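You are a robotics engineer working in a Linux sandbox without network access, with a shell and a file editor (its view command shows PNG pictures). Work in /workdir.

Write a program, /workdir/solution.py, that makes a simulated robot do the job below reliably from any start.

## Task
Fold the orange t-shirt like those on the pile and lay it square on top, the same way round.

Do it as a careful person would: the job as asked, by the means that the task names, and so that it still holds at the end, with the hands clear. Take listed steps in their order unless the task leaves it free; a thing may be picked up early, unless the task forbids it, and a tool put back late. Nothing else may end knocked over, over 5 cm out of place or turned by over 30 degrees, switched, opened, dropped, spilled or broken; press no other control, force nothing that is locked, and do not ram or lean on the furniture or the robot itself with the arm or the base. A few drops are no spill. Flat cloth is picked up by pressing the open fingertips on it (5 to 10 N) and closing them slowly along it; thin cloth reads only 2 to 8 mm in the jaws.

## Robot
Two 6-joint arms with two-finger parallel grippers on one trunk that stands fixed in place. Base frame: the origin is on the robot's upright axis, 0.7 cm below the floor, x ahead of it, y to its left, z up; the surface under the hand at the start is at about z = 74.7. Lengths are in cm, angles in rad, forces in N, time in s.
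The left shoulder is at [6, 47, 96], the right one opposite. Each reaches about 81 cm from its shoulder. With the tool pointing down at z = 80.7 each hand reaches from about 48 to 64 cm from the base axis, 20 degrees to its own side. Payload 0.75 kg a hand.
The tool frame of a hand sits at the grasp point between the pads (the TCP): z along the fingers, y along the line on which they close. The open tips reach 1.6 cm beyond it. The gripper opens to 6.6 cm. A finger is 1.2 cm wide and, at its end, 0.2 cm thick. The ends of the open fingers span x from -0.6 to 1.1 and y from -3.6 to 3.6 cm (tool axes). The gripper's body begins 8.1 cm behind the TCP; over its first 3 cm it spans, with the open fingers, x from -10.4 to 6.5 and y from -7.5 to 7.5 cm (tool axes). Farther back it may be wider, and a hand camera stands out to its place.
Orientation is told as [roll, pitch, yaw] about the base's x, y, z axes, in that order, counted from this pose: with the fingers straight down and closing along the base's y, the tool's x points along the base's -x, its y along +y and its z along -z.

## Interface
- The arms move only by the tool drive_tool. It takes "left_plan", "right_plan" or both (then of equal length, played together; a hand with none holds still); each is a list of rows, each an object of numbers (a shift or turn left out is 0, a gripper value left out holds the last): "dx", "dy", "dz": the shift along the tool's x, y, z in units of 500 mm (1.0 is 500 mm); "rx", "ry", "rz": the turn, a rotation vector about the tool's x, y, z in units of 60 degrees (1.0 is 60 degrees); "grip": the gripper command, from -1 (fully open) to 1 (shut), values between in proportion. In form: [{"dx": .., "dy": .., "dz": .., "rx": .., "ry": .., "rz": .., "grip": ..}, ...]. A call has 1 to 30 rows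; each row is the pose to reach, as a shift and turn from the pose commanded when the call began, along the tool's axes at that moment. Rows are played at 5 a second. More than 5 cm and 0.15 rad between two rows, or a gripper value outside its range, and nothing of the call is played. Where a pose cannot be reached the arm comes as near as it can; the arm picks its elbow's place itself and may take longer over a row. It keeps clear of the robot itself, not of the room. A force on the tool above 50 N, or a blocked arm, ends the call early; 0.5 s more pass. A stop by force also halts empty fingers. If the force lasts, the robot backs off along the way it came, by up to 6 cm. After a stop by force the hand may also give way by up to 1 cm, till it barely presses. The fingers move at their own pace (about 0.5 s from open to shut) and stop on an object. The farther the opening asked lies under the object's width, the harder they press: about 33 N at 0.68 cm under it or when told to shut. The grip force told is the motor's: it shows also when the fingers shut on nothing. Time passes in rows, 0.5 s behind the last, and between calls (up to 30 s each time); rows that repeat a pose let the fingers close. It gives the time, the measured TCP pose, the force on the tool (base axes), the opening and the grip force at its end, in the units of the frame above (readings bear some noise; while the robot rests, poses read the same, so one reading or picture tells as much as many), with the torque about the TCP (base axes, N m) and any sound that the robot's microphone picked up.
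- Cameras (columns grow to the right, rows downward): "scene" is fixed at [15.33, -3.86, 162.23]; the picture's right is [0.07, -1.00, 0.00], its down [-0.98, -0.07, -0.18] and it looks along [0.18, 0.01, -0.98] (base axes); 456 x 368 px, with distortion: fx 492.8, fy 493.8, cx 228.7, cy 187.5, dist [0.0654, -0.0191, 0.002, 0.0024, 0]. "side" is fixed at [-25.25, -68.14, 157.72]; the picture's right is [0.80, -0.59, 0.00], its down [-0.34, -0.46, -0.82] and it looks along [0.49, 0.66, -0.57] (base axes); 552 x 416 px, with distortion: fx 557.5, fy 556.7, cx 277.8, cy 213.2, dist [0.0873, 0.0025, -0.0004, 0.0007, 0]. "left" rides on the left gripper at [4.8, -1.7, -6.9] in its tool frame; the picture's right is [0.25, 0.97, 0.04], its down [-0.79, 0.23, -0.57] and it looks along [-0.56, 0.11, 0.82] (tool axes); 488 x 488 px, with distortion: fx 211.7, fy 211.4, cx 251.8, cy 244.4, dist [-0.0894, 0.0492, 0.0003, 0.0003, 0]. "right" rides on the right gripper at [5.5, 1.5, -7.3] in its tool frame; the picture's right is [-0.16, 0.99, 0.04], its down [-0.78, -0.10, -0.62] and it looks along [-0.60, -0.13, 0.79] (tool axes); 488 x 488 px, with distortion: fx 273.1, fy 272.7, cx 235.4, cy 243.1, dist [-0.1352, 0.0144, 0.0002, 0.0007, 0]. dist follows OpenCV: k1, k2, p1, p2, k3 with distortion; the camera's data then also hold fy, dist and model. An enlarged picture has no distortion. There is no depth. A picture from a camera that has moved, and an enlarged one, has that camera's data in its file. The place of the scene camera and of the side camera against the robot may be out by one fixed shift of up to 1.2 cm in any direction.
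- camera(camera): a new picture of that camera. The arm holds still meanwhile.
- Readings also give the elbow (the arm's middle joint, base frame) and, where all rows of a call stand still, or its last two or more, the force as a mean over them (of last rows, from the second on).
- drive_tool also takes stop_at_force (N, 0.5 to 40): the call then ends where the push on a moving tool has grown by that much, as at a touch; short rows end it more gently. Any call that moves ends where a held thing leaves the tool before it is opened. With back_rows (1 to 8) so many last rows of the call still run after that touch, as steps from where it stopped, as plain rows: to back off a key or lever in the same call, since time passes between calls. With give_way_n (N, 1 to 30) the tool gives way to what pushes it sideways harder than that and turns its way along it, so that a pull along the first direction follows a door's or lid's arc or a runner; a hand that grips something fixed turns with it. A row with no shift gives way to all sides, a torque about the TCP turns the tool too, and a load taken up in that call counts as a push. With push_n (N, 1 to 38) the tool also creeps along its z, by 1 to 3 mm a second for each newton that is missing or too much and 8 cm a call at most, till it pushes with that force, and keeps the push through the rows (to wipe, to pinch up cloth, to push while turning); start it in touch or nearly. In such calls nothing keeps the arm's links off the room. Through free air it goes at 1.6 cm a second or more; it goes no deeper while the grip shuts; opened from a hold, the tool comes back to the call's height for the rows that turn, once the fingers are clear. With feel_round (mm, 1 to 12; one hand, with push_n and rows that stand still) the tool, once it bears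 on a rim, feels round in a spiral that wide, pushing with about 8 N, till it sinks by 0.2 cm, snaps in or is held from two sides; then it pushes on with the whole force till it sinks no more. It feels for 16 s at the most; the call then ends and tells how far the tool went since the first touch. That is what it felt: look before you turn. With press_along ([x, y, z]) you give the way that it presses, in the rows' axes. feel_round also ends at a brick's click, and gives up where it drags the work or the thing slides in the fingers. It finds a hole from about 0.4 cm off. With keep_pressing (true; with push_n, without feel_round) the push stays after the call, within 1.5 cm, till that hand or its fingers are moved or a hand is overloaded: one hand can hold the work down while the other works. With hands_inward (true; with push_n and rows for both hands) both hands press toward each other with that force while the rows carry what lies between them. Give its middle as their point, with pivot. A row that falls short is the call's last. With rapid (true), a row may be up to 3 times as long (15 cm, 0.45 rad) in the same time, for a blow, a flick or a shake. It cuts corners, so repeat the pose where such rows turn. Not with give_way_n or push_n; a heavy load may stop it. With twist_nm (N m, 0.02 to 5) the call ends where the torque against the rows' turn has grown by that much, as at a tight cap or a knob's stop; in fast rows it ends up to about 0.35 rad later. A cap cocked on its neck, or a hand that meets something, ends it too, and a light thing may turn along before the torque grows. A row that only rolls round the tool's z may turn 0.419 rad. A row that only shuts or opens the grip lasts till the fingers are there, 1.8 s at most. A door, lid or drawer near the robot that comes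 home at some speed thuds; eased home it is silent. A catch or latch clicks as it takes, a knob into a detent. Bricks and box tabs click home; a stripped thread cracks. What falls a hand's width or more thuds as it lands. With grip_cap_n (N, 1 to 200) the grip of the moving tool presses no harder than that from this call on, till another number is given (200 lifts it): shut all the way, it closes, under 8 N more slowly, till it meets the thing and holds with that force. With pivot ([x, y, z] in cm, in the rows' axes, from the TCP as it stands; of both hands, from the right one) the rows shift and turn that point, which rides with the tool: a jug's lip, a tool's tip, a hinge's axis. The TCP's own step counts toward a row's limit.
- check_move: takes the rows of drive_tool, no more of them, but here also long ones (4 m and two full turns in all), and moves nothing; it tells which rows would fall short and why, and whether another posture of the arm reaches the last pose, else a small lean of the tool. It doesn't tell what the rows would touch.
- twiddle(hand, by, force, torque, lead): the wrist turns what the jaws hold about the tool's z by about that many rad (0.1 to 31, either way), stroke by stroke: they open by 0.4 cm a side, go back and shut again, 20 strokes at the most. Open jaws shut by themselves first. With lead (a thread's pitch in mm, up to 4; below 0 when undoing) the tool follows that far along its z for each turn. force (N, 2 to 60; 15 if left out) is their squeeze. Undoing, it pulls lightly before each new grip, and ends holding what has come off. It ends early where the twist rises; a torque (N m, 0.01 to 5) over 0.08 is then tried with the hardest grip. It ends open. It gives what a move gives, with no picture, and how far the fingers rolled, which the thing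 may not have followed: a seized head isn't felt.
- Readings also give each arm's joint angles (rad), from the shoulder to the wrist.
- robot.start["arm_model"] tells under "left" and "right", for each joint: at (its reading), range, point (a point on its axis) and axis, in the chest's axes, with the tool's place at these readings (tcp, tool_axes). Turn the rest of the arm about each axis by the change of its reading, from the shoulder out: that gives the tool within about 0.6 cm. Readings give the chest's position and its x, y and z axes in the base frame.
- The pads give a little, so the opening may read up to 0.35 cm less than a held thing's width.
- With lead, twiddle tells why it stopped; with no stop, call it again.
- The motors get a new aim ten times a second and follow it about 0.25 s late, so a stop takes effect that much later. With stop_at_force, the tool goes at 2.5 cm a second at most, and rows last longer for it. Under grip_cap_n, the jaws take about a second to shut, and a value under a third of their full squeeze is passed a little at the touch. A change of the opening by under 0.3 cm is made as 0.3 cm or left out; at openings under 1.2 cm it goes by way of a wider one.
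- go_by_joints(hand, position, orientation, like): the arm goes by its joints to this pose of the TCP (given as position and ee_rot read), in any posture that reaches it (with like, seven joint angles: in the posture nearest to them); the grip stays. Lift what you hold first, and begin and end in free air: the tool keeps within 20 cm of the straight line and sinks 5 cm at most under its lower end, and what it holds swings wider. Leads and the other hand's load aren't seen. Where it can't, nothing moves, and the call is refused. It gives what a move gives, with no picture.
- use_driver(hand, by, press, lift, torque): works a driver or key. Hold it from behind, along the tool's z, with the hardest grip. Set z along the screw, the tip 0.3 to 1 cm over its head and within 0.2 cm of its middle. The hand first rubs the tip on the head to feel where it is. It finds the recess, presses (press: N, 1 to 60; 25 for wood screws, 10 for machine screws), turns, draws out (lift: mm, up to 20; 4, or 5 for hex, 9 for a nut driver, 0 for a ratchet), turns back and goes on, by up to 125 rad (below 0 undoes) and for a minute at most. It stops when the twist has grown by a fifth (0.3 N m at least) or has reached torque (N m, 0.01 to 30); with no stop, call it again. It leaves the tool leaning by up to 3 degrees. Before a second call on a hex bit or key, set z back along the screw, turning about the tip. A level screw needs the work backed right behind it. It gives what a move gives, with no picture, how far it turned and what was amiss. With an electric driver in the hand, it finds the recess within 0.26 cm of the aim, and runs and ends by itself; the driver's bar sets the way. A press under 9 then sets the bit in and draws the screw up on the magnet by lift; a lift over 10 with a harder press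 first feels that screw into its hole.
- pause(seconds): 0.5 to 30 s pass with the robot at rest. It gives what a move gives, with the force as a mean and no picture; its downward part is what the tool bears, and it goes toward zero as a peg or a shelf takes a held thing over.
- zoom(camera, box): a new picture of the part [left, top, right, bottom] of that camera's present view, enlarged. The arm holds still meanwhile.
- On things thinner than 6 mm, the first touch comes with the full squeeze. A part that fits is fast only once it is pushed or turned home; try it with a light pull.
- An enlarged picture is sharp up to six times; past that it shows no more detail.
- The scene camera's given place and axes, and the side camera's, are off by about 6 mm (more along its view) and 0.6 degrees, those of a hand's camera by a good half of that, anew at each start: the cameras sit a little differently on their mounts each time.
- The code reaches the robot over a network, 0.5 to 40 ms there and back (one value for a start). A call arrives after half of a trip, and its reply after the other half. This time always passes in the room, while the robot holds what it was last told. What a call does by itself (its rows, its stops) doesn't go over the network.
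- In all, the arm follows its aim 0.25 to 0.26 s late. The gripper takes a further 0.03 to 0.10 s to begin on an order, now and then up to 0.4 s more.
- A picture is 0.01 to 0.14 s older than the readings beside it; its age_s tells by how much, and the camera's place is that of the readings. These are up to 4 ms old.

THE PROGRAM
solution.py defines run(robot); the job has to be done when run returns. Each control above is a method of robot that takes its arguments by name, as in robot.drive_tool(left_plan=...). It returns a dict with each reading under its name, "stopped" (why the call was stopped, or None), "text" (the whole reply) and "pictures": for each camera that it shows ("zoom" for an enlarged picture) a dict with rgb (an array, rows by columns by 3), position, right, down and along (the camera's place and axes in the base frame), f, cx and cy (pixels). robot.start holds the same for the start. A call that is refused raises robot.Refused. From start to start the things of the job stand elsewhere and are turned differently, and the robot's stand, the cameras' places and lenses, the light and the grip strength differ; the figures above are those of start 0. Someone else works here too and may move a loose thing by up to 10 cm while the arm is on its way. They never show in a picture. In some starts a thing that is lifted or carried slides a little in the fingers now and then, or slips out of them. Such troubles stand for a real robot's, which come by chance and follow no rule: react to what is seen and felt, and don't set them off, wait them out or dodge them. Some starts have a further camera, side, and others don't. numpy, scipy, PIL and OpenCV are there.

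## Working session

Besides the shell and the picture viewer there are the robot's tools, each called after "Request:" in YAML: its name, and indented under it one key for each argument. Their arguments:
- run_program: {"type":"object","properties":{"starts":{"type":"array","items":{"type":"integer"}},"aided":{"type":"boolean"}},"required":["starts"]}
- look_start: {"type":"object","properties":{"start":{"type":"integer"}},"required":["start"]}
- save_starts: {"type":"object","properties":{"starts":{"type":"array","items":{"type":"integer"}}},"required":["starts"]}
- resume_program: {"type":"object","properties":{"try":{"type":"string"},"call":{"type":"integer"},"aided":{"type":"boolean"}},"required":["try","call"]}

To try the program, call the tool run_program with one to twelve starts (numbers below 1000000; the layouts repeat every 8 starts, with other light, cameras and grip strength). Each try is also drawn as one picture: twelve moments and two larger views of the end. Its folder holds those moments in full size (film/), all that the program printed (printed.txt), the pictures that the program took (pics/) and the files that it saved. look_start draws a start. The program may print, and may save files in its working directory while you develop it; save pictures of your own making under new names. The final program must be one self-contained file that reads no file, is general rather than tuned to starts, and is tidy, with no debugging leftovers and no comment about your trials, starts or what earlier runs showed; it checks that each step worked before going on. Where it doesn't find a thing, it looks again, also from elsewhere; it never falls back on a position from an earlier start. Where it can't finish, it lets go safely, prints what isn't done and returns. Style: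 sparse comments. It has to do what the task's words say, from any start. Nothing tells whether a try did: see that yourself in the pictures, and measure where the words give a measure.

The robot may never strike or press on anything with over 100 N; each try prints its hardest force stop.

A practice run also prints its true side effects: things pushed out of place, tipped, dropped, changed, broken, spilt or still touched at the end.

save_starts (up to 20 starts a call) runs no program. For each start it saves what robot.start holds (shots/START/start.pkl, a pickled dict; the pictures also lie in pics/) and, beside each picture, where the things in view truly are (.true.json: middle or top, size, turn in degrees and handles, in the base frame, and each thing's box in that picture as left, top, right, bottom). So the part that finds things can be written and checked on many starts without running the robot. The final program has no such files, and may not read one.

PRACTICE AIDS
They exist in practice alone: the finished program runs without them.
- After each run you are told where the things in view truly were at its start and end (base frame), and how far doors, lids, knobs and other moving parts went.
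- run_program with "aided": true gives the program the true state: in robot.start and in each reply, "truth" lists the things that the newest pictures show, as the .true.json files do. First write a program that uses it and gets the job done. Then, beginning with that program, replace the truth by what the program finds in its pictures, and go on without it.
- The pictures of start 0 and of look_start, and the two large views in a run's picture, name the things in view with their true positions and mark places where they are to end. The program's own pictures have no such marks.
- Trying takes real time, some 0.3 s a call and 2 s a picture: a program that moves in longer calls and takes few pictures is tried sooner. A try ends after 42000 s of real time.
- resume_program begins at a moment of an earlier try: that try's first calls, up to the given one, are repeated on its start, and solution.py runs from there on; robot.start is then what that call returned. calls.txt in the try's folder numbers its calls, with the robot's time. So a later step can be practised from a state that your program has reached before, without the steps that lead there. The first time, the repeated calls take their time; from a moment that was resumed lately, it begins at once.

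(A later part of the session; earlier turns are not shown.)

```bash
cd /workdir/dev; cat unfold.py fold.py shirt.py
```

```text
HANG = 55
HEM_SPAN = 28
APART = np.array([.5, -.5])


class Spreader(Bench):
    """Getting the shirt to lie open and face down, its hem towards the robot."""

    def grip_at(self, sight, tip):
        way = sight.inward(tip, 5)
        return tip + BITE * way, way

    def spare(self, hand, sight, tip):
        """How well the hand gets to a tip; negative if it cannot pinch there, or has kept missing there."""
        spot, way = self.grip_at(sight, tip)
        hopeless = (depth_inside(self.table, spot) < 1.5 or depth_inside(self.pile.corners(), [spot, spot - 5 * way]).max() > -4.5
                    or sum(distance(spot, miss) < 3.5 for miss in self.misses) > 2)
        return -1 if hopeless or self.pinch_rot(hand, spot, way) is None else 71 - distance(spot, hand.shoulder[:2])

    def trail(self, hand, sight, tip):
        """Lift the shirt by one tip and lower it halfway, so that its lowest tip lies free; gives the way it went."""
        self.pinch({hand: self.grip_at(sight, tip)}, gap=5.6)
        start, way = np.array([max(self.near_edge(0) + 16, 40), -4 * hand.side]), np.array([0, hand.side])
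        rot = upright(hand.outward(start))
        self.carry(*({hand: pose} for pose in (
            (hand.pos + 22 * UP, upright(hand.yaw)), (at(start, self.z + HANG + 6), rot), (None, None),
            (at(start, self.z + HANG - 1), rot), (at(start + 25 * way, self.z + HANG - 24), rot))))
        return way

    def drop(self, hand, way):
        self.carry({hand: (at(hand.pos[:2] + (10 if hand is self.left else 2) * way, self.z + 9), None)})
        self.let_go([hand], JAWS)
        self.lead = -way

    def pair(self, xs, ys, heights):
        """Poses of both hands with their fingertips at these places over the table."""
        places = np.broadcast_arrays(xs, ys, heights)
        return {h: (np.array([x, y, self.z + TIP + height]), upright(h.turned)) for h, x, y, height in zip(self.hands, *places)}

    def line_of_hands(self):
        return wrap(heading(self.left.pos - self.right.pos) - np.pi / 2)

    def wheel(self, centre, span, height, angle=0):
        """Raise both hands and turn the line between them, till it runs across that heading."""
        a, b = (h.pos[:2] for h in self.hands)
        first, last = np.array([*(a + b) / 2, distance(a, b), self.line_of_hands()]), np.array([*centre, span, angle])
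        stages = [{}, {}, {}, {}]
        for hand in self.hands:
            shares = np.array([0, .3, .65, 1])
            spots = [p[:2] + hand.side * p[2] / 2 * frame(p[3])[1] for p in first + np.outer(shares, last - first)]
            rolls = np.interp(shares, (0, 1), [wrap(hand.yaw - hand.outward(spots[0])), wrap(hand.turned - hand.outward(spots[-1]))])
            for stage, spot, roll, level in zip(stages, spots, rolls, (14, .72 * height, height, height)):
                stage[hand] = at(spot, max(hand.pos[2], self.z + TIP + level)), upright(hand.outward(spot) + roll)
        self.carry(*stages)

    def lay_taut(self):
        """Stretch the held shirt between the hands and lay it down towards the robot."""
        for hand in self.hands:
            hand.turned = np.clip(wrap(hand.yaw - self.line_of_hands() + hand.side * .6), -1.1, 1.1) - hand.side * .6
        self.wheel((57, 0), 38, 42)
        for span in np.arange(42, 58, 3):
            self.carry(self.pair(57, span * APART, 42))
            reached = distance(self.left.seen_pos, self.right.seen_pos)
            log('span %.1f reached %.1f' % (span, reached))  #D
            if span - reached > 2.6:
                break
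        self.peek('taut')  #D
        ys, near = (reached - 1) * APART, max(self.near_edge(-25, 25) + 4, 28.5)
        self.carry(*(self.pair(x, ys, height) for x, height in ((70, 39), (58, 27), (near + 6, 6), (near + 1, 3), (near, 1.8))), rapid=True)
        self.let_go(self.hands)
        self.lead = np.array([1, 0])

    def spread(self, hand, sight, tip):
        """Hold the shirt by this tip and by the one that then hangs lowest, and lay it down taut."""
        other = self.right if hand is self.left else self.left
        self.park([other])
        way = self.trail(hand, sight, tip)
        sight = self.glance('trail')
        tip = min(sight.tips(), key=lambda p: p @ way)
        if self.spare(other, sight, tip) < 0 or distance(tip, hand.pos[:2]) < 14:
            return self.drop(hand, way)
        self.pinch({other: self.grip_at(sight, tip)}, gap=5.6)
        self.lay_taut()

    def take_tips(self, sight, tips):
        """Pinch the first tip with the left hand and the second with the right; False if they cannot."""
        ahead, abreast = unit(tips[0] - tips[1])
        if abreast < -.25 or min(self.spare(h, sight, tip) for h, tip in zip(self.hands, tips)) < 0:
            return False
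        grips = {h: self.grip_at(sight, tip) for h, tip in zip(self.hands, tips)}
        if abreast < .35:
            near = self.right if ahead > 0 else self.left
            self.pinch({near: grips.pop(near)}, gap=5.2)
            self.carry({near: (near.pos + [1, 8 * near.side, 5], None)})
        self.pinch(grips, gap=5.2)
        return True

    def lay_by_hem(self):
        """Hang the shirt from its hem corners, swing it out and lay it down towards the robot."""
        for hand in self.hands:
            hand.turned = np.copysign(np.pi / 2, wrap(hand.yaw - self.line_of_hands()))
        x = self.hem_line + 2.8
        self.wheel((54, 0), HEM_SPAN + 1.5, 52)
        self.peek('hung')  #D
        path = (54, 52), (54, 52), *[(69.5, 49.5)] * 2, (57.5, 32.5), (x + 5, 6.5), (x + 1, 3.5)
        self.carry(*(self.pair(x, (HEM_SPAN + .03 * height) * APART, height) for x, height in path), step=5.3, rapid=True)
        self.rig.steer(self.pair(x, HEM_SPAN * APART, 1.5), step=2)

    def change_hands(self):
        """Set the hem down along the line between the arms, and let each hand take the other's corner."""
        xs = np.array([54, max(self.near_edge(-3, 20) + 5, 30)])
        for hand, x in zip(self.hands, xs):
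            out = hand.outward((x, -2))
            hand.turned = out + np.clip(np.copysign(np.pi / 2, wrap(hand.yaw - self.line_of_hands())) - np.pi / 2 - out, -2.4, 2.4)
        self.wheel((xs.mean(), 19), np.ptp(xs), 46, -np.pi / 2)
        self.carry(self.pair(xs, 22, 21), self.pair(xs, 3, 5), self.pair(xs, -2, 1.8))
        self.let_go(self.hands)
        sight = self.look('across')
        tips = [min(sight.tips(), key=lambda tip: distance(tip, (x, -5))) for x in (xs[1] - 3, xs[0] + 3)]
        expect(distance(*tips) > 20 and self.take_tips(sight, tips), 'the hem corners do not lie free')

    def open_out(self, face_up):
        """With the hem corners in hand, lay the shirt flat on its front."""
        if not face_up:
            self.lay_by_hem()
        if face_up or self.glance('face').face_up:
            self.change_hands()
            self.lay_by_hem()
        self.rig.move({h: [(None, None, opening(2.5)), (h.pos + [-1.5, 3.5 * h.side, .5], None)] for h in self.hands}, step=1.2)
        self.let_go(self.hands)
        self.lead = np.array([1, 0])

    def loosen(self, sight, sides):
        """One step towards two known corners that the hands can take."""
        def nearer(tip):
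            return max(self.hands, key=lambda h: self.spare(h, sight, tip) + .01 * h.side * tip[1])

        def handy(tips):
            return [tip for tip in tips if self.spare(nearer(tip), sight, tip) > 0]
        cuffs, tips = handy(side.cuff for side in sides), handy(sight.tips()) or handy(outline(sight.mask)[::4 * SCALE])
        expect(tips, 'the shirt lies out of reach', Failed)
        if self.lead is None and not cuffs:
            hand = self.left if self.spare(self.left, sight, tips[0]) > 3 else nearer(tips[0])
            return self.drop(hand, self.trail(hand, sight, tips[0]))
        tip = cuffs[0] if cuffs else max(tips[:5], key=lambda t: t @ self.lead)
        self.spread(nearer(tip), sight, tip)
TAPER = 1.1
SLACK = 10.2


class Folder(Spreader):
    """Folding the open shirt: both sides in, then the hem up to the collar."""

    def fold_over(self, hands, creases, targets, heights, way, rots):
        """Carry the pinched edges over their creases to the targets, and wipe them flat there."""
        for share, rounds in ((1, 2), (.35, 1), (0, 1)):
            spots, levels = targets + share * (creases - targets), heights + share * (.85 * distance(creases, targets) + .3)
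            self.rig.steer({h: h.touching(at(xy, self.z + level), rot) for h, xy, level, rot in zip(hands, spots, levels, rots)}, rounds, step=2)
            self.check_hold(hands)
            log('over', [(h.fingertips - at(xy, self.z)).round(1).tolist() for h, xy in zip(hands, spots)])  #D
        self.peek('over')  #D
        wipes = [min(5, 1.4 * (73.5 - distance(xy, h.shoulder[:2]))) for h, xy in zip(hands, targets)]
        self.rig.move({h: [(h.pos + at(.3 * way, 0), rot, opening(2.5)), (h.pos + at(wipe * way, .6), rot)]
                       for h, rot, wipe in zip(hands, rots, wipes)}, step=.9)
        self.peek('wiped')  #D

        # Drawn back along their length, the fingers do not fork the cloth up again.
        clear = {h: h.pos + 1.5 * UP - 4 * h.rot[:, 2] for h in hands}
        self.rig.move({h: [(clear[h], None, opening(4)), (clear[h] + 6 * UP, rot)] for h, rot in zip(hands, rots)}, step=2)

    @property
    def fold_line(self):
        return (self.pile.width + FOLDED.width) / 4 - .95

    def fold_sleeve(self, hand, sight, pose, height):
        """Fold a side in by its sleeve, taken as near to the shoulder as the hand can carry it over."""
        way, line = -hand.side * pose.axes[1], self.fold_line
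        places = np.arange(-12.5, -19, -.5)
        edges = abs(sight.sides_at(pose, places)[:, self.hands.index(hand)])
        flaps = np.minimum(edges - 3.2, 20.5) - line
        courses = np.array([pose.world(np.column_stack([places - .6 * i, hand.side * (line + (1 - i) * flaps)])) for i in range(3)])
        best = np.argmin(np.maximum(0, edges.max() - 3 - edges) + 2 * np.maximum(0, distance(courses[2], hand.shoulder[:2]) - 71.5))
        (spot, crease, target), flap = courses[:, [best]], flaps[best]
        log('sleeve', hand.side, pose.local(spot), line, target)  #D
        self.pinch({hand: (spot[0], way)}, gap=5)

        # The more cloth the jaws have gathered, the shorter is the flap.
        target += (np.clip(18 * (.28 - hand.gap), -2.5, 2) + .25 * (9.3 - flap)) * way
        self.fold_over([hand], crease, target, height, way, [upright(2 * pose.angle - hand.yaw, .5)])
        self.park([hand])

    def fold_corners(self, pose):
        """With the sleeves folded in, let the hem corners follow."""
        sight = self.look('half')
        edges = np.median(abs(sight.sides_at(pose, range(-19, -5))), 0)
        log('half', abs(sight.sides_at(pose, range(-19, -5))).T[:, ::2].round(1).tolist(), self.fold_line)  #D
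        expect(abs(edges - self.fold_line - .2).max() < 2.3, 'a sleeve is not folded in')
        ring, hem = pose.local(outline(sight.mask)), sight.ends_at(pose, (7, -7), -35)[:, 1]
        for hand, edge, end in zip(self.hands, edges, hem):
            way, line = -hand.side * pose.axes[1], (edge + self.fold_line) / 2 - TAPER
            tip = ring[np.argmax(ring @ [-.8, hand.side])] * [1, hand.side]
            if tip[1] < line + 3:
                continue
            held = tip + [1.9, -2.8]
            spot, target = (pose.world([[a, hand.side * c]]) for a, c in (held, (end + 2.8, 2 * line - held[1])))
            log('corner', hand.side, pose.local(spot), pose.local(target))  #D
            self.pinch({hand: (spot[0], way)})
            self.fold_over([hand], (spot + target) / 2, target, 1.9, way, [turn(.45 * hand.side * at(pose.axes[0], 0)) @ upright(pose.angle)])
            self.park([hand])

    def draw_nearer(self, pose, held, ends, rots, strip):
        """Draw the strip by its raised hem till the hands reach the ends, and into view if need be; gives its new pose."""
        def raised(draw):
            return {h: h.touching(at(spot, self.z + 22), rots[h]) for h, spot in zip(self.hands, pose.world(held + [SLACK - draw, 0]))}

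        def in_view(draw):
            return sample(self.known[0].seen * 1., pose.world([[1 - draw, 7], [1 - draw, -7]])).min() > .5
        shoulders = [h.shoulder[:2] for h in self.hands]
        draws = [d for d in np.arange(5, 12.5, .5) if distance(pose.world(ends - [d, 0]), shoulders).max() < 69.3] or [13]
        self.carry(raised(2), step=2.5)
        self.rig.steer(raised(next((d for d in draws if in_view(d - 1.5)), draws[0])), step=2)
        self.check_hold(self.hands)
        drawn = np.mean([p[0] - pose.local(h.fingertips[:2])[0] for h, p in zip(self.hands, held)]) + SLACK
        n0 = self.tee.get('neck', 0) if self.tee else 0  #D
        sight, short = self.glance('drawn'), 0
        collar = np.median(sight.ends_at(pose, range(-7, 8), -drawn - 6)[:, 0]) + .65
        if in_view(-collar) and abs(collar + drawn) < 4:
            short = collar + drawn
        chest = np.arange(-11, -4)
        moves = sight.sides_at(pose, chest + short - drawn) - strip.sides_at(pose, chest)
        moves = moves[abs(moves[:, 0] - moves[:, 1]) < .7]
        log('drawn', drawn, 'true', self.tee and pose.local(n0[:2]) - pose.local(self.tee['neck'][:2]), 'seen', collar, 'short', short, 'moves', moves.mean(1))  #D
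        return pose.shifted(max(short, 1.5 * short) - drawn, np.median(moves) if len(moves) > 2 else 0)

    def fold_hem(self, pose):
        sight = self.look('strip')
        places = np.arange(-43, -5)
        slope, offset = np.polyfit(places[9:] + 20, sight.sides_at(pose, places[9:]).mean(1), 1)
        pose = pose.shifted(-20, offset, .6 * slope)
        pose = pose.shifted(sight.ends_at(pose, np.arange(-7, 8), 0)[:, 0].reshape(3, 5).max(1)[::2].mean())
        edges = sight.sides_at(pose, places)
        widths = edges[:, 0] - edges[:, 1]
        span = max(widths[1:5].mean() - 4.6, 9.6)
        across = edges[1:5].mean() + span * APART
        hems = np.array([np.percentile(sight.ends_at(pose, c + np.arange(-2, 2.1, .5), -30)[:, 1], 30) for c in across])
        log('strip', pose.origin, np.degrees(pose.angle), 'widths', widths[::3], 'middles', edges.mean(1)[::3], 'hems', hems)  #D
        expect(-4 < widths[-18:].mean() - self.pile.width < 1.3 and widths.max() < self.pile.width + 2.2 and widths[2:].min() > 13,
               'the sides are not folded to width')
        held, way = np.column_stack([hems + 4.8, across]), pose.axes[0]
        held[:, 0] += np.maximum(0, self.near_edge(-6, 6) + 6.5 - pose.world(held)[:, 0])

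        # The hands stand back to back; they lean, if the robot's front lets them, so that the outer fingers scrape up every layer.
        lean = np.clip((pose.world(held)[:, 0].min() - 29.1) / 10, -.25, .12)
        rots = {h: upright(pose.angle + 1.45 * h.side, -.22) for h in self.hands}
        self.pinch({h: (spot, way) for h, spot in zip(self.hands, pose.world(held))}, 6.2,
                   {h: turn(-lean * at(pose.axes[1], 0)) @ rot for h, rot in rots.items()})
        self.peek('hem')  #D
        held[:, 1] += APART
        ends = np.column_stack([hems.min() + .25 - held[:, 0], held[:, 1] - across.mean() + edges[-18:].mean()])
        pose = self.draw_nearer(pose, held, ends, rots, sight)
        self.fold_over(self.hands, pose.world((held + ends) / 2), pose.world(ends), (3.4, 3.4), way, rots.values())
        return pose
# Half of the flat shirt: along (from the neck towards the collar's side) and across.
NAPE, NECK, SHOULDER, CUFF, UNDERCUFF, ARMPIT, HEM, HEM_MIDDLE = HALF = np.array(
    [[-1.5, 0], [0, 5.3], [-4.8, 14.7], [-14, 26.3], [-21, 21], [-19.8, 17], [-46.6, 16.5], [-46.6, 0]])
ROOM = np.array([[0, 27], [-22, 27], [-22, 17], HEM])


class Pose:
    """Where the shirt lies: its neck, and the heading from the hem to the neck."""

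    def __init__(self, x, y, angle):
        self.origin, self.angle, self.axes = np.array([x, y]), wrap(angle), frame(angle)

    def world(self, points):
        return self.origin + np.asarray(points) @ self.axes

    def local(self, points):
        return (np.asarray(points) - self.origin) @ self.axes.T

    def shifted(self, ahead, aside=0, spin=0):
        return Pose(*self.world([ahead, aside]), self.angle + spin)

    def arc(self, goal, spin):
        """Poses on the arc that leads to a point while turning by spin, its heading in their frame, and its curvature."""
        course, length = heading(goal - self.origin) - spin / 2, distance(goal, self.origin) / np.sinc(spin / 2 / np.pi)
        poses = [Pose(*self.origin + t * length * np.sinc(t * spin / 2 / np.pi) * frame(course + t * spin / 2)[0], self.angle + t * spin)
                 for t in np.linspace(0, 1, int(max(length / 1.5, abs(spin) / .11)) + 2)]
        return poses, course - self.angle, spin / max(length, .1)


def along(corners, side=1):
    """Points one centimetre apart on a run of the half outline, each with its outward normal."""
    rows = []
    for a, b in zip(corners, corners[1:]):
        count = max(1, int(round(distance(a, b))))
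        rows += [[a + (b - a) * (i + .5) / count, unit(b - a)[::-1] * [1, -1]] for i in range(count)]
    return np.array(rows) * [1, side]


def misfit(sight, pose, marks):
    """Distance of each mark from the outline, the more where the outline faces another way."""
    points, normals = pose.world(marks[:, 0]), marks[:, 1] @ pose.axes
    facing = (sample(sight.depth, points - normals) - sample(sight.depth, points + normals)) / 2
    return np.hypot(sample(sight.depth, points), 2 * (1 - facing))


def refine(sight, pose, marks):
    x = [*pose.origin, pose.angle]
    for noise in (2, .8):
        x = least_squares(lambda x: sample(sight.depth, Pose(*x).world(marks[:, 0])), x, loss='cauchy', f_scale=noise,
                          x_scale=[1, 1, .04], diff_step=1e-3, max_nfev=30).x
    return Pose(*x)


class Side:
    """One side of the shirt, from its hem corner to its cuff; sign is that of its across values."""

    def __init__(self, pose, sign, cuff, hem, sleeve):
        self.pose, self.sign, self.cuff, self.hem, self.sleeve = pose, sign, cuff, hem, sleeve


def find_sides(sight):
    """Stretches of the outline that run straight from a corner to an armpit and on round a sleeve."""
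    ring = ndimage.gaussian_filter1d(outline(sight.mask), 2, axis=0, mode='wrap')
    sides = []
    for tip in sight.tips():
        for way in (1, -1):
            run = np.roll(ring, -np.argmin(distance(ring, tip)), 0)[::way]
            lengths = np.cumsum(distance(run, np.roll(run, 1, 0)))
            run = np.column_stack([np.interp(np.arange(0, 60, .5), lengths, values) for values in run.T])
            seam = run[10:36]
            axis = np.linalg.svd(seam - seam.mean(0))[2][0]
            axes = frame(heading(axis * np.sign(axis @ (seam[-1] - seam[0]))))
            sign = -np.sign(np.sum(sample(sight.depth, seam + axes[1]) - sample(sight.depth, seam - axes[1])))
            corner = seam.mean(0) + axes[0] * ((tip - seam.mean(0)) @ axes[0])
            pose = Pose(*(corner - HEM * [1, sign] @ axes), heading(axes[0]))
            a, c = (pose.local(run) * [1, sign]).T
            top = 44 + np.argmax((c + .25 * a)[44:105])
            armpit = np.argmax(c[42:74] - c[32:64] > 3) + 32
            straight = np.ptp(c[10:36]) < 1.5 and -5 < c[0] - HEM[1] < 2.5
            sleeve = c[armpit + 10] - c[armpit] > 3 and top - armpit < 44 and 21 < c[top] < 33 and -28 < a[top] < -7
            if straight and sleeve and all(distance(run[top], s.cuff) > 4 or s.sign != sign for s in sides):
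                sides.append(Side(pose, sign, run[top], tip, run[top + 10]))
    return sides


class Body:
    """A shirt whose hem and side seams lie flat; lists hold its left and its right part, seen from the hem."""

    def __init__(self, sight, pose, marks):
        self.pose = pose
        ring = outline(sight.mask)
        a, c = pose.local(ring).T
        self.hems = [ring[np.argmax(s * c - a - 99 * (a > -36))] for s in (1, -1)]
        self.cuffs = [ring[np.argmax(s * c + .25 * a - 99 * (a < -28))] for s in (1, -1)]
        self.spans = abs(pose.local(self.cuffs)[:, 1])
        shoulders = np.concatenate([along([NECK, SHOULDER], s) for s in (1, -1)])
        self.lacking = -sample(sight.depth, pose.world(shoulders[:, 0])).reshape(2, -1).mean(1)
        tops = sight.ends_at(pose, np.outer((1, -1), (4, 5, 6, 12, 13, 14)).ravel(), -24)[:, 0].reshape(2, 2, 3).mean(2)
        self.slopes = tops[:, 0] - tops[:, 1]
        self.surplus = area(sight.mask & ~morph(polygon(pose.world([*ROOM, *ROOM[::-1] * [1, -1]])), cv2.MORPH_DILATE, 2))
        self.fit = np.mean(misfit(sight, pose, marks) < 1.8) - self.surplus / 200


def find_body(sight):
    """The flat body between two corners that lie a hem's width apart, or None."""
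    marks = np.concatenate([along([ARMPIT - [6, 0], HEM, HEM_MIDDLE], s) for s in (1, -1)])
    bodies = []
    for left, right in permutations(sight.tips(), 2):
        if 26 < distance(left, right) < 39:
            angle = heading(left - right) - np.pi / 2
            bodies.append(Body(sight, refine(sight, Pose(*(left + right) / 2 - HEM[0] * frame(angle)[0], angle), marks), marks))
    return max((body for body in bodies if body.fit > .55), key=lambda body: body.fit, default=None)
```

```bash
cd /workdir/dev; cat vision.py scene.py; cat mock.py
```

```text
SCALE = 5
X_MAX, X_MIN, Y_MAX, Y_MIN = 88, 12, 64, -72
GRID = np.stack(np.meshgrid(X_MAX - np.arange((X_MAX - X_MIN) * SCALE) / SCALE,
                            Y_MAX - np.arange((Y_MAX - Y_MIN) * SCALE) / SCALE, indexing='ij'), -1).astype('f4')


def to_world(pixels):
    return np.array([X_MAX, Y_MAX]) - np.asarray(pixels, float)[..., ::-1] / SCALE


def to_pixels(xy):
    return ((np.array([X_MAX, Y_MAX]) - np.asarray(xy, float)) * SCALE)[..., ::-1]


def sample(image, xy):
    p = to_pixels(xy)
    return ndimage.map_coordinates(image, [np.atleast_1d(p[..., 1]), np.atleast_1d(p[..., 0])], order=1, mode='nearest')


def disc(radius):
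    size = 2 * int(round(radius * SCALE)) + 1
    return cv2.getStructuringElement(cv2.MORPH_ELLIPSE, (size, size))


def morph(mask, operation, radius):
    return cv2.morphologyEx(mask.astype('u1'), operation, disc(radius)) > 0


def blur(image, cm):
    return cv2.GaussianBlur(image.astype('f4'), (0, 0), cm * SCALE)


def polygon(points):
    image = np.zeros(GRID.shape[:2], 'u1')
    cv2.fillPoly(image, [np.round(to_pixels(points) * 16).astype('i4')], 1, shift=4)
    return image > 0


def blobs(mask, least):
    labels, count = ndimage.label(mask)
    sizes = np.bincount(labels.ravel(), minlength=count + 1)
    return [labels == i for i in np.argsort(-sizes) if i and sizes[i] >= least * SCALE ** 2]


def area(mask):
    return mask.sum() / SCALE ** 2


def outline(mask):
    contour = max(cv2.findContours(mask.astype('u1'), cv2.RETR_EXTERNAL, cv2.CHAIN_APPROX_NONE)[0], key=len)
    return to_world(contour[:, 0])


def project(tile, rays):
    depth = np.maximum(rays @ np.float32(tile['along']), 1e-3)
    return [np.float32(rays @ np.float32(tile[axis]) / depth * tile['f'] + tile[centre]) for axis, centre in (('right', 'cx'), ('down', 'cy'))]


class View:
    """Enlarged pictures from one camera place, with the correction of that place."""

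    def __init__(self, tiles, tool=None):
        self.tiles, self.tool = tiles, tool
        self.origin = np.array(tiles[0]['position'], float)
        self.pivot = self.origin if tool is None else tool[0]
        self.spread = np.repeat([.012, .9] if tool is None else [.07, .4], 3)
        self.error = np.zeros(6)

    def place(self, error=None):
        error = self.error if error is None else error
        spin = turn(error[:3])
        return self.pivot + spin @ (self.origin - self.pivot) + error[3:], spin

    def ground(self, rays, z, error=None):
        centre, spin = self.place(error)
        rays = rays @ spin.T
        return centre[:2] + rays[:, :2] * (z - centre[2]) / rays[:, 2:]

    def rays(self, xy, z, error=None):
        centre, spin = self.place(error)
        return (np.column_stack([xy, np.full(len(xy), z)]) - centre) @ spin

    def flat(self, z):
        """The picture laid onto the level z, and where it shows that level."""
        rays = self.rays(GRID.reshape(-1, 2), z).astype('f4')
        free = np.ones(len(rays), bool)
        if self.tool is not None:
            pos, rot = self.tool
            fingers = np.cross(rot[:, 1], pos + rot @ [1.5, 0, TIP + .2] - self.origin)
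            free = rays @ fingers * (rot[:, 0] @ fingers) > 0
        total, weight = np.zeros((*GRID.shape[:2], 3), 'f4'), np.zeros(GRID.shape[:2], 'f4')
        for tile in self.tiles:
            u, v = project(tile, rays.reshape(total.shape))
            rows, columns = tile['rgb'].shape[:2]
            inside = np.clip(np.minimum(np.minimum(u, columns - 1 - u), np.minimum(v, rows - 1 - v)) - 1, 0, 30)
            rgb = cv2.remap(cv2.GaussianBlur(tile['rgb'], (0, 0), .6), u, v, cv2.INTER_LINEAR).astype('f4')
            inside *= free.reshape(weight.shape) & (rgb.max(2) > 2)
            shared = (inside > 0) & (weight > 0)
            if shared.sum() > 200:
                rgb *= total[shared].sum(0) / (rgb[shared] * weight[shared, None]).sum(0)
            total += rgb * inside[..., None]
            weight += inside
        return total / np.maximum(weight, 1e-6)[..., None], weight > 0

    def find_grain(self, z):
        rgb, seen = self.flat(z)
        seen = seen & (rgb.max(2) > 40)
        red = chroma(rgb)[..., 0]
        bare = morph(seen & (abs(red - np.median(red[seen])) < .17), cv2.MORPH_ERODE, .8)

        def mean(image, cm):
            return blur(image * bare, cm) / (blur(bare, cm) + 1e-4)
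        grey = np.log(rgb.mean(2) + 4)
        grain = (mean(grey, .16) - mean(grey, .8)) * bare
        self.grain, self.bare, self.rgb = grain / np.sqrt(mean(grain ** 2, 2.4) + 1e-5), bare, rgb

    def classify(self, z, table):
        """Which parts of the level z show cloth, the print's green, or bare table."""
        self.rgb, seen = self.flat(z)
        self.seen = seen = morph(seen, cv2.MORPH_ERODE, .4)
        tint, light = chroma(self.rgb), self.rgb.max(2)
        sample = seen & table & (light > 40)
        if area(sample) < 50:
            self.cloth = self.green = self.print = self.clear = sample & False
            return
        wood = sample & (tint[..., 0] < np.percentile(tint[sample, 0], 25) + .12)
        self.green = sample & (tint[..., 0] < min(np.median(tint[wood, 0]) - .15, .02)) & (tint[..., 1] > .35)
        tint -= np.median(tint[wood], 0)
        red = sample & (tint[..., 0] > .25)
        orange = np.median(tint[red], 0) if area(red) > 30 else np.array([.4, .4])
        weights = orange * [1, .25]
        share = tint @ (weights / (weights @ orange))
        cloth = morph(seen & (share > .55) & (tint[..., 0] > .12), cv2.MORPH_OPEN, .2)
        self.green = morph(morph(self.green, cv2.MORPH_CLOSE, .6), cv2.MORPH_OPEN, .4) & morph(cloth, cv2.MORPH_DILATE, 5)
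        self.cloth = ndimage.binary_fill_holes(morph(cloth | self.green, cv2.MORPH_CLOSE, .3))
        self.print = morph(self.cloth & ~cloth, cv2.MORPH_OPEN, 1)
        self.clear = seen & ~self.cloth & (abs(share) < .55) & (light > .35 * np.median(light[wood]))

    def weave(self, patch, levels):
        """The cloth's fine pattern as it would look on a patch of each level; zero where the view does not show it."""
        greys = [np.log(tile['rgb'][..., :2].sum(2, dtype='f4') + 8) for tile in self.tiles]
        coarse = .3 * self.tiles[0]['f'] / distance(self.origin, at(patch.mean((0, 1)), levels[0]))
        patterns = [cv2.GaussianBlur(grey, (0, 0), .8) - cv2.GaussianBlur(grey, (0, 0), coarse) for grey in greys]
        for z in levels:
            rays, image = np.float32(self.rays(patch.reshape(-1, 2), z)).reshape(*patch.shape[:2], 3), 0
            for tile, pattern in zip(self.tiles, patterns):
                part = cv2.remap(pattern, *project(tile, rays), cv2.INTER_LINEAR)
                image = np.where(part != 0, part, image)
            yield image / np.sqrt(cv2.GaussianBlur(image ** 2, (0, 0), 2.4) + 1e-6)

    def features(self):
        image = np.clip(128 + 45 * self.grain, 0, 255).astype('u1')
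        points, looks = cv2.SIFT_create(contrastThreshold=.02, edgeThreshold=30).detectAndCompute(image, self.bare.astype('u1'))
        return to_world(np.reshape([p.pt for p in points], (-1, 2)) - .25), looks


def match_features(a, b):
    """Rough pairs of table points, found however far the views are off."""
    (spots_a, looks_a), (spots_b, looks_b) = a, b
    if min(len(spots_a), len(spots_b)) < 10:
        return np.zeros((0, 2, 2))
    pairs = np.reshape([(spots_a[m.queryIdx], spots_b[m.trainIdx]) for m, n in cv2.BFMatcher().knnMatch(looks_a, looks_b, k=2)
                        if m.distance < .85 * n.distance], (-1, 2, 2))
    pairs = pairs[np.linalg.norm(pairs[:, 0] - pairs[:, 1], axis=1) < 16]
    if len(pairs) < 12:
        return pairs[:0]
    good = cv2.findHomography(pairs[:, 0], pairs[:, 1], cv2.RANSAC, .45)[1]
    return pairs[good[:, 0] > 0] if good is not None and good.sum() >= 12 else pairs[:0]


def match_patches(a, b, reach):
    """Exact pairs of table points in two views that agree to within reach."""
    h, w, r = 12, 20, int(reach * SCALE)
    shared = cv2.blur((a.bare & b.bare).astype('f4'), (2 * w + 1, 2 * h + 1))
    pairs = []
    for row in range(h + r, shared.shape[0] - h - r, 16):
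        for column in range(w + r, shared.shape[1] - w - r, 24):
            if shared[row, column] < .9:
                continue
            score = cv2.matchTemplate(b.grain[row - h - r:row + h + r + 1, column - w - r:column + w + r + 1],
                                      a.grain[row - h:row + h + 1, column - w:column + w + 1], cv2.TM_CCOEFF_NORMED)
            _, best, _, (u, v) = cv2.minMaxLoc(score)
            if best < .65 or not (0 < u < 2 * r and 0 < v < 2 * r):
                continue
            n = score[v - 1:v + 2, u - 1:u + 2]
            mixed = (n[2, 2] + n[0, 0] - n[0, 2] - n[2, 0]) / 4
            bend = np.array([[n[1, 0] + n[1, 2] - 2 * best, mixed], [mixed, n[0, 1] + n[2, 1] - 2 * best]])
            if np.linalg.det(bend) > 1e-5:
                fine = np.linalg.solve(bend, [(n[1, 0] - n[1, 2]) / 2, (n[0, 1] - n[2, 1]) / 2])
                pairs.append(to_world([[column, row], np.array([column + u - r, row + v - r]) + fine]))
    return np.reshape(pairs, (-1, 2, 2))


def adjust(free, links, z, z_spread, noise):
    """Correct the free views' places and the table's height so that paired points coincide."""
    links = [(a, b, a.rays(pairs[:, 0], z), b.rays(pairs[:, 1], z)) for a, b, pairs in links if len(pairs) >= 3]
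    if not links:
        return z

    def residuals(x):
        errors = {v: x[6 * i:6 * i + 6] for i, v in enumerate(free)}
        gaps = []
        for a, b, rays_a, rays_b in links:
            rays = b.rays(a.ground(rays_a, x[-1], errors.get(a)), x[-1], errors.get(b))
            gaps.append((rays * rays_b[:, 2:] / rays[:, 2:] - rays_b)[:, :2])
        gaps = np.concatenate(gaps) / [noise, 3 * noise]
        gaps /= np.sqrt(1 + soft * np.sum(gaps ** 2, axis=1, keepdims=True) ** power)
        return np.concatenate([gaps.ravel(), *[errors[v] / v.spread for v in free], [(x[-1] - z) / z_spread]])
    x = np.concatenate([*[v.error for v in free], [z]])
    for soft, power in ((1, .5), (.25, .9)):
        x = least_squares(residuals, x, x_scale='jac', max_nfev=20, ftol=1e-4).x
    for i, v in enumerate(free):
        v.error = x[6 * i:6 * i + 6]
    return x[-1]


def register(free, known, z, z_spread, rough=True):
    """Bring views into line with each other and with known ones; gives the table's height and the matched points."""
    couples = [(a, b) for i, a in enumerate(free) for b in known + free[:i]]
    for view in free:
        view.find_grain(z)
    if rough:
        found = {view: view.features() for view in known + free}
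        adjust(free, [(a, b, match_features(found[a], found[b])) for a, b in couples], z, z_spread, .2)
    for reach, noise in ((2.5, .1), (1.2, .05)):
        for view in free:
            view.find_grain(z)
        links = [(a, b, match_patches(a, b, reach)) for a, b in couples]
        z = adjust(free, links, z, z_spread, noise)
    for view in free:
        view.find_grain(z)
    return z, links
PRINT_OFFSET, PRINT_RADIUS, PRINT_TO_COLLAR = 3.6, 4.5, 12
PATCH = np.moveaxis(np.mgrid[15:-15:-1 / 8, 15:-15:-1 / 8], 0, -1)


def chroma(rgb):
    logs = np.log(blur(rgb, .15) + 4)
    return logs[..., :2] - logs[..., 1:]


def frame(angle):
    return np.array([[np.cos(angle), np.sin(angle)], [-np.sin(angle), np.cos(angle)]])


def middle(mask):
    return GRID[mask].mean(0).astype(float)


def hull(points):
    return cv2.convexHull(np.float32(points))[:, 0].astype(float)


def depth_inside(corners, points):
    """How far points lie inside a convex polygon (negative: outside)."""
    edges = np.roll(corners, -1, 0) - corners
    normals = edges[:, ::-1] * [-1, 1] / np.linalg.norm(edges, axis=1, keepdims=True)
    normals *= np.sign(np.sum(normals * (corners.mean(0) - corners), axis=1, keepdims=True))
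    return (np.asarray(points) @ normals.T - np.sum(normals * corners, axis=1)).min(-1)


def find_table(views, spots):
    """Corners of the table: its grain is alike in all views only as far as its top goes."""
    agree, weight = np.zeros((2, *GRID.shape[:2]), 'f4')
    for i, a in enumerate(views):
        for b in views[:i]:
            agree += a.grain * b.grain
            weight += (a.grain ** 2 + b.grain ** 2) / 2 * (a.bare & b.bare)
    inner = polygon(hull(spots))
    slopes = np.concatenate([np.stack(np.gradient(v.grain), -1)[inner & v.bare] for v in views])
    axes = frame(wrap(heading(np.linalg.eigh(slopes.T @ slopes)[1][:, 1]), np.pi / 2))
    local, held = GRID @ axes.T, spots @ axes.T
    low, high = np.percentile(held, [8, 92], axis=0)
    steps = sum(np.linalg.norm(np.gradient(blur(np.log(v.rgb + 4), .3), axis=(0, 1)), axis=(0, 3)) * morph(v.rgb.max(2) > 0, cv2.MORPH_ERODE, 1.2)
                for v in views)
    limits = np.zeros((2, 2))
    for k in (0, 1):
        band = (local[..., 1 - k] > low[1 - k]) & (local[..., 1 - k] < high[1 - k])
        for j, (sign, begin) in enumerate(((-1, low[k]), (1, high[k]))):
            bins = np.floor(2 * sign * (local[..., k] - begin)).astype(int) + 8
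            use = band & (bins >= 0)
            a, w, step = (np.convolve(np.bincount(bins[use], v[use], 400), np.ones(3), 'same') for v in (agree, weight, steps))
            end = 8 + np.argmax(((a < .3 * w) | (w < 20))[8:])
            limits[j, k] = begin + sign * (end - 15.5 + np.argmax(step[end - 8:end + 8])) / 2
    return np.array([[limits[i, 0], limits[j, 1]] for i, j in ((0, 0), (1, 0), (1, 1), (0, 1))]) @ axes


class Block:
    """A stack of folded cloth as an upright box; angle is the heading of its collar end."""

    def __init__(self, centre, angle, length, width, height, guessed=False):
        self.centre, self.angle = np.array(centre, float), angle
        self.length, self.width, self.height = length, width, height
        self.axes, self.guessed = frame(angle), guessed

    @property
    def pose(self):
        return Pose(*self.centre, self.angle)

    def moved(self, pose, guessed=True):
        return Block(pose.origin, pose.angle, self.length, self.width, self.height, guessed)

    def corners(self, margin=0):
        half = np.array([self.length, self.width]) / 2 + margin
        return self.centre + np.array([[1, 1], [-1, 1], [-1, -1], [1, -1]]) * half @ self.axes

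    def shadow(self, view, z, margin=0):
        """The part of the table that the block hides from a view."""
        eye, corners = view.place()[0], self.corners(margin)
        return hull([*corners, *(eye[:2] + (corners - eye[:2]) * (eye[2] - z) / (eye[2] - z - self.height - margin))])


def rim(view, mask):
    """Points where mask borders on bare table in a view."""
    edge = morph(mask, cv2.MORPH_DILATE, .2) & ~mask
    return GRID[edge & view.clear][::2].astype(float)


def fit_block(views, z, guess, spread, reach=3.5):
    """The block whose outline suits all views best, and the share of the outline that lies on it."""
    start = np.array([*guess.centre, guess.angle, guess.length, guess.width, guess.height])
    x = start
    for reach, noise in ((reach, 1.), (2., .3)):
        rims = []
        for view in views:
            points = rim(view, view.cloth)
            points = points[depth_inside(Block(x[:2], *x[2:]).shadow(view, z), points) > -reach]
            rims.append(points[depth_inside(hull([*points, x[:2]]), points) < 3 * noise] if len(points) > 10 else points)

        def gaps(x):
            block = Block(x[:2], *x[2:])
            return np.concatenate([depth_inside(block.shadow(v, z), points) + .1 for v, points in zip(views, rims)])

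        def residuals(x):
            g = gaps(x) / noise
            return np.concatenate([.3 * g / (1 + g ** 2) ** .4, (x - start) / spread])
        x = least_squares(residuals, x, diff_step=1e-3, x_scale=[1, 1, .1, 1, 1, 1], max_nfev=25).x
    g = gaps(x)
    return Block(x[:2], *x[2:]), np.sum(abs(g) < .7) / (len(g) + 20)


def limes(view, z, height):
    """Middles and radii of the whole, round green prints that a view shows, taken to lie at height."""
    eye, found = view.place()[0], []
    shrink = (eye[2] - z - height) / (eye[2] - z)
    for blob in blobs(view.print, 35):
        centre, radius = cv2.minEnclosingCircle(np.float32(outline(blob)))
        if area(blob) > .72 * np.pi * radius ** 2 and view.cloth[morph(blob, cv2.MORPH_DILATE, .4)].all():
            found.append((eye[:2] + (middle(blob) - eye[:2]) * shrink, np.sqrt(area(blob) / np.pi) * shrink))
    return found


def lettering_turn(view, centre, angle):
    """How far the lettering under the round print is turned from running across that heading; NaN if it does not show."""
    red, line = np.where(view.seen, chroma(view.rgb)[..., 0], np.nan), np.outer(np.arange(-6, 6.1, .2), [0, 1])

    def contrast(spin, behind):
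        plain, lettered = (sample(red, centre + (line - [back, 0]) @ frame(angle + spin)) for back in (behind - .5, behind + .4))
        return np.nansum(np.clip(plain - lettered, -.15, .15))
    spins = np.arange(-.6, .61, .02)
    scores = ndimage.gaussian_filter1d([max(contrast(spin, behind) for behind in np.arange(4.8, 6.5, .2)) for spin in spins], 2)
    return spins[np.argmax(scores)] if scores.max() > 5.5 else np.nan


def find_print(view, pile):
    """Middle and turn of the print in the pile's frame, also where the picture's border cuts it; NaN if too little shows."""
    marks = morph(view.print, cv2.MORPH_CLOSE, 1) & polygon(pile.corners(1))
    core = GRID.reshape(-1, 2)[np.argmax(ndimage.distance_transform_edt(marks))]
    for blob in blobs(morph(marks, cv2.MORPH_OPEN, 1.8) & (distance(GRID, core) < PRINT_RADIUS + 1), 18):
        ring = outline(polygon(hull(outline(blob))))
        ring = ring[sample(morph(view.seen, cv2.MORPH_ERODE, 1) * 1., ring) > .5]
        centre = least_squares(lambda centre: distance(ring, centre) - PRINT_RADIUS, middle(blob)).x
        return *pile.pose.local(centre), lettering_turn(view, centre, pile.angle)
    return np.nan, np.nan, np.nan


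def find_block(views, z, like, near=None):
    """A folded shirt of about the size `like`, found by its print; None if no view shows one."""
    inside = np.any([v.cloth for v in views], 0) & ~np.any([v.clear for v in views], 0)
    spots, best = [], (None, .4)
    for lime, radius in (found for view in views for found in limes(view, z, like.height)):
        if any(distance(lime, s) < 3 for s in spots) or (near is not None and distance(lime, near) > 18):
            continue
        spots.append(lime)

        def placed(angle):
            return Block(lime + PRINT_OFFSET * frame(angle)[0], angle, like.length, like.width, like.height)

        def cover(block):
            return 2 * inside[polygon(block.corners())].mean() - inside[polygon(block.corners(2))].mean()
        block = fit_block(views, z, max(map(placed, np.arange(0, 2 * np.pi, .1)), key=cover), [5, 5, .5, 2, 2, 1])[0]
        angle = block.angle + np.pi / 2 * np.round(wrap(heading(block.centre - lime) - block.angle) / (np.pi / 2))
        guess = Block(block.centre, wrap(angle), like.length, like.width, like.height)
        block, quality = fit_block(views, z, guess, [5, 5, .5, 1, 1, .5])
        if quality > best[1]:
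            best = block, quality
    return best[0]


def follow_block(views, z, pile):
    """Where the pile stands with the shirt on it, given about where it should."""
    inside = np.any([v.cloth for v in views], 0) & ~np.any([v.clear for v in views], 0) & polygon(pile.corners(10))
    guesses = [Block(centre, pile.angle + spin, pile.length, pile.width, pile.height + 2.5)
               for centre in (pile.centre, middle(inside | polygon(pile.corners(-9)))) for spin in (0, -.4, .4)]
    block, quality = max((fit_block(views, z, guess, [5, 5, .5, .5, .5, .7]) for guess in guesses), key=lambda fit: fit[1])
    log('follow', quality, block.length, block.width, block.height)  #D
    return pile.moved(block.pose, False) if quality > .3 else None


def relief(views, z, pose):
    """Heights over the table on the patch round a pose: those at which the views agree best."""
    heights, scores = np.arange(0, 15, .15), []
    for images in map(np.array, zip(*(view.weave(pose.world(PATCH), z + heights) for view in views))):
        count = np.count_nonzero(images, axis=0)
        scores.append(cv2.GaussianBlur((images.sum(0) ** 2 - (images ** 2).sum(0)) / np.maximum(count * (count - 1), 2), (0, 0), 4.5))
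    return ndimage.median_filter(heights[np.argmax(scores, 0)], 11)


class Sight:
    """What one round of views shows of the shirt."""

    def __init__(self, views, z, table, pile=None):
        self.views = views
        free = [v.seen & ~polygon(pile.shadow(v, z, .8)) if pile else v.seen for v in views]
        cloth = np.any([v.cloth & f for v, f in zip(views, free)], 0) & ~np.any([v.clear for v in views], 0)
        cloth &= morph(table, cv2.MORPH_DILATE, 6)
        parts = [b for b in blobs(morph(morph(cloth, cv2.MORPH_OPEN, .3), cv2.MORPH_CLOSE, 1), 15) if area(b & table) > 15]
        self.mask = ndimage.binary_fill_holes(parts[0]) if parts else cloth & False
        self.face_up = max(area((v.green | v.print) & f & self.mask) for v, f in zip(views, free)) > 15
        self.area = area(self.mask)
        self.depth = blur(ndimage.distance_transform_edt(self.mask) - ndimage.distance_transform_edt(~self.mask), .3) / SCALE

    def inward(self, xy, radius):
        """Direction into the cloth at a point of its outline."""
        return unit(middle((distance(GRID, xy) < radius) & self.mask) - xy)

    def tips(self):
        """Corners of the outline, the sharpest first."""
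        points = outline(self.mask)
        filled = sample(cv2.filter2D(self.mask.astype('f4'), -1, disc(3) / disc(3).sum()), points)
        rank = np.argsort(np.argsort(filled))
        peaks = np.flatnonzero(rank == ndimage.minimum_filter1d(rank, 6 * SCALE, mode='wrap'))
        return points[peaks[np.argsort(rank[peaks])][:13]]

    def edge(self, start, way):
        """The last point of the cloth on a ray that starts inside it."""
        points = start + np.outer(np.arange(0, 40, .1), way)
        return points[np.argmax(sample(self.depth, points) < 0)]

    def sides_at(self, pose, places):
        """For each place along the shirt, how far the cloth goes across: to the near side and to the far side."""
        return np.array([[pose.local(self.edge(pose.world([a, 0]), s * pose.axes[1]))[1] for s in (1, -1)] for a in places])

    def ends_at(self, pose, places, start):
        """For each place across the shirt, how far the cloth goes along: to the collar's end and to the other."""
        return np.array([[pose.local(self.edge(pose.world([start, c]), s * pose.axes[0]))[0] for s in (1, -1)] for c in places])
"""Kinematic stand-in for the robot: only for catching Python errors and refused rows."""
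import pickle, numpy as np, cv2, os, sys
from scipy.spatial.transform import Rotation as Rot
DOWN = np.diag([-1., 1., -1.])
sys.path.insert(0,'/workdir/dev'); from ik import ik, LIM
import traceback
def where(): return [f'{f.name}:{f.lineno}' for f in traceback.extract_stack() if f.filename=='solution.py' and f.name not in ('play','move','carry','run','main','steer')]
class Refused(Exception): pass
class Mock:
    Refused = Refused
    def __init__(self, k=0):
        self.start = pickle.load(open(f'/workdir/shots/{k}/start.pkl', 'rb')); s = self.start
        self.z = 74.2; self.clock = 0
        self.pose = {h: [np.array(s[h + '_position']), Rot.from_euler('xyz', s[h + '_ee_rot']).as_matrix() @ DOWN, -1.] for h in ('left', 'right')}
        self.mount = {}; self.q = {h: ik(h, *self.pose[h][:2]) for h in self.pose}; self.said = set()
        for h in self.pose:
            p, R, _ = self.pose[h]; c = s['pictures'][h]
            self.mount[h] = {k: R.T @ (np.array(c[k]) - (p if k == 'position' else 0)) for k in ('position', 'right', 'down', 'along')}
        rng = np.random.default_rng(0); n = cv2.GaussianBlur(rng.normal(size=(1200, 1800)).astype('f4'), (0, 0), 9, sigmaY=2.); n /= n.std()
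        self.wood = (np.array([200, 170, 120]) * (1 + .05 * n[..., None])).astype('f4')
        self.wood[~self.poly([[22, -60], [80, -60], [80, 48], [22, 48]])] = 60
        self.pile = np.array([48., -36]), .4
        self.shapes = []; self.tee = None; self.on_release = lambda: None
    def say(self, *a):
        k = (a[0], a[1], str(where()))
        if k not in self.said: self.said.add(k); print(*a, where())
    def px(self, p): return ((np.array([110, 90]) - np.asarray(p, float)) * 10)[..., ::-1]
    def poly(self, p):
        m = np.zeros((1200, 1800), 'u1'); cv2.fillPoly(m, [self.px(p).astype('i4')], 1); return m > 0
    def reply(self, **kw):
        r = dict(stopped=None, text='', clock=self.clock); r.update(kw)
        for h, (p, R, g) in self.pose.items():
            q = p.copy(); q[2] = max(q[2], self.z + 1.6 * -R[2, 2])
            r.update({h + '_position': q.tolist(), h + '_ee_rot': Rot.from_matrix(R @ DOWN.T).as_euler('xyz').tolist(), h + '_finger_gap': max(.6, 3.3 * (1 - g)), h + '_contact_force': [0, 0, 15 * max(0, self.z - (p[2] + 1.6 * R[2, 2] - (1.65 * (1 - g) + .3) * abs(R[2, 1])))], h + '_joint angles': list(self.q[h] * (-1 if h == 'left' else 1))})
        return r
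    def drive_tool(self, left_plan=None, right_plan=None, **o):
        stopped = None; released = False
        if left_plan and right_plan: assert len(left_plan) == len(right_plan)
        for h, plan in (('left', left_plan), ('right', right_plan)):
            if not plan: continue
            assert 1 <= len(plan) <= 30
            p0, R0, g0 = self.pose[h]; sh = np.array([6, 47 if h == 'left' else -47, 96]); k = 3 if o.get('rapid') else 1
            for row in plan:
                p = p0 + R0 @ np.array([row['dx'], row['dy'], row['dz']]) * 50; R = R0 @ Rot.from_rotvec(np.array([row['rx'], row['ry'], row['rz']]) * np.pi / 3).as_matrix()
                assert np.linalg.norm(p - self.pose[h][0]) <= 5 * k and Rot.from_matrix(R.T @ self.pose[h][1]).magnitude() <= (.419 if np.allclose(p, self.pose[h][0], atol=1e-6) and np.allclose(R[:, 2], self.pose[h][1][:, 2], atol=1e-6) else .15 * k) and abs(row['grip']) <= 1, (h, p, self.pose[h][0], Rot.from_matrix(R.T @ self.pose[h][1]).magnitude())
                if np.linalg.norm(p - 20 * R[:, 2] - sh) > 60.2: self.say('out of reach', h, p)
                q = ik(h, p, R, self.q[h]); bad = (q < LIM[:, 0] + .02) | (q > LIM[:, 1] - [0, 0, 0, .1, .05, .1]) | (abs(q) > 2.95)
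                if bad[[0, 1, 3, 4, 5]].any(): self.say('limit', h, np.flatnonzero(bad) + 1, p.round(), q.round(2))
                if abs(q[4]) < .2: self.say('singular', h, p.round(), q.round(2))
                if abs(q - self.q[h]).max() > .6: self.say('fast', h, p.round(), q.round(2))
                self.q[h] = q
                self.pose[h] = [p, R, row['grip']]
                if o.get('stop_at_force') and p[2] < self.z + 1.6: stopped = 'force'; break
            released |= g0 > .9 and self.pose[h][2] < .5
        self.clock += len(left_plan or right_plan) * .2 + .5
        if released: self.on_release()
        return self.reply(stopped=stopped)
    def go_by_joints(self, hand, position, orientation):
        self.pose[hand][:2] = np.array(position), Rot.from_euler('xyz', orientation).as_matrix() @ DOWN; self.q[hand] = ik(hand, *self.pose[hand][:2]); return self.reply()
    def zoom(self, camera, box):
        c = dict(self.start['pictures'][camera])
        if camera in self.pose:
            p, R, _ = self.pose[camera]; c.update({k: R @ v + (p if k == 'position' else 0) for k, v in self.mount[camera].items()})
        w, h = 2 * (box[2] - box[0]), 2 * (box[3] - box[1]); f, cx, cy = 2 * c['f'], 2 * (c['cx'] - box[0]), 2 * (c['cy'] - box[1])
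        u, v = np.meshgrid(np.arange(w), np.arange(h)); d = ((u - cx) / f)[..., None] * np.array(c['right']) + ((v - cy) / f)[..., None] * np.array(c['down']) + np.array(c['along']); e = np.array(c['position'])
        def hit(z): return e[:2] + d[..., :2] * ((z - e[2]) / np.minimum(d[..., 2], -.01))[..., None]
        tex = self.wood.copy()
        for pts, col in self.shapes: tex[self.poly(pts)] = col
        q = self.px(hit(self.z)).astype('f4'); rgb = cv2.remap(tex, q[..., 0], q[..., 1], cv2.INTER_LINEAR, borderValue=(60, 60, 60))
        ce, a = self.pile; A = np.array([[np.cos(a), np.sin(a)], [-np.sin(a), np.cos(a)]])
        for hh in (0, 1.4, 2.8, 4.2, 5.6):
            l = (hit(self.z + hh) - ce) @ A.T; rgb[(abs(l) < [10.8, 9.7]).all(-1)] = (200, 105, 45)
        rgb[np.linalg.norm(l - [-3.6, 0], axis=-1) < 4.3] = (160, 200, 80)
        out = dict(rgb=rgb.clip(0, 255).astype('u1'), f=f, cx=cx, cy=cy, **{k: c[k] for k in ('position', 'right', 'down', 'along')})
        return self.reply(pictures={'zoom': out}, truth=[self.tee] if self.tee else [])
    def camera(self, camera):
        r = self.zoom(camera, [0, 0, 244, 244]); r['pictures'][camera] = r['pictures']['zoom']; return r
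ORANGE = (200, 105, 45)
HALF = np.array([[0, 5.5], [-3.5, 15], [-9, 23.5], [-17, 19], [-15, 15.5], [-43, 16]]); FLAT = np.vstack([HALF, HALF[::-1] * [1, -1]])
DIAG = np.vstack([HALF, [[-15, -16], [-9, -23.5], [-3.5, -15], [0, -5.5]]])
def place(p, xy, a): return np.array(p) @ np.array([[np.cos(a), np.sin(a)], [-np.sin(a), np.cos(a)]]) + xy
def load():
    os.makedirs('/tmp/mock', exist_ok=True); os.chdir('/tmp/mock'); ns = {}; exec(compile(open('/workdir/solution.py').read(), 'solution.py', 'exec'), ns); return ns
```

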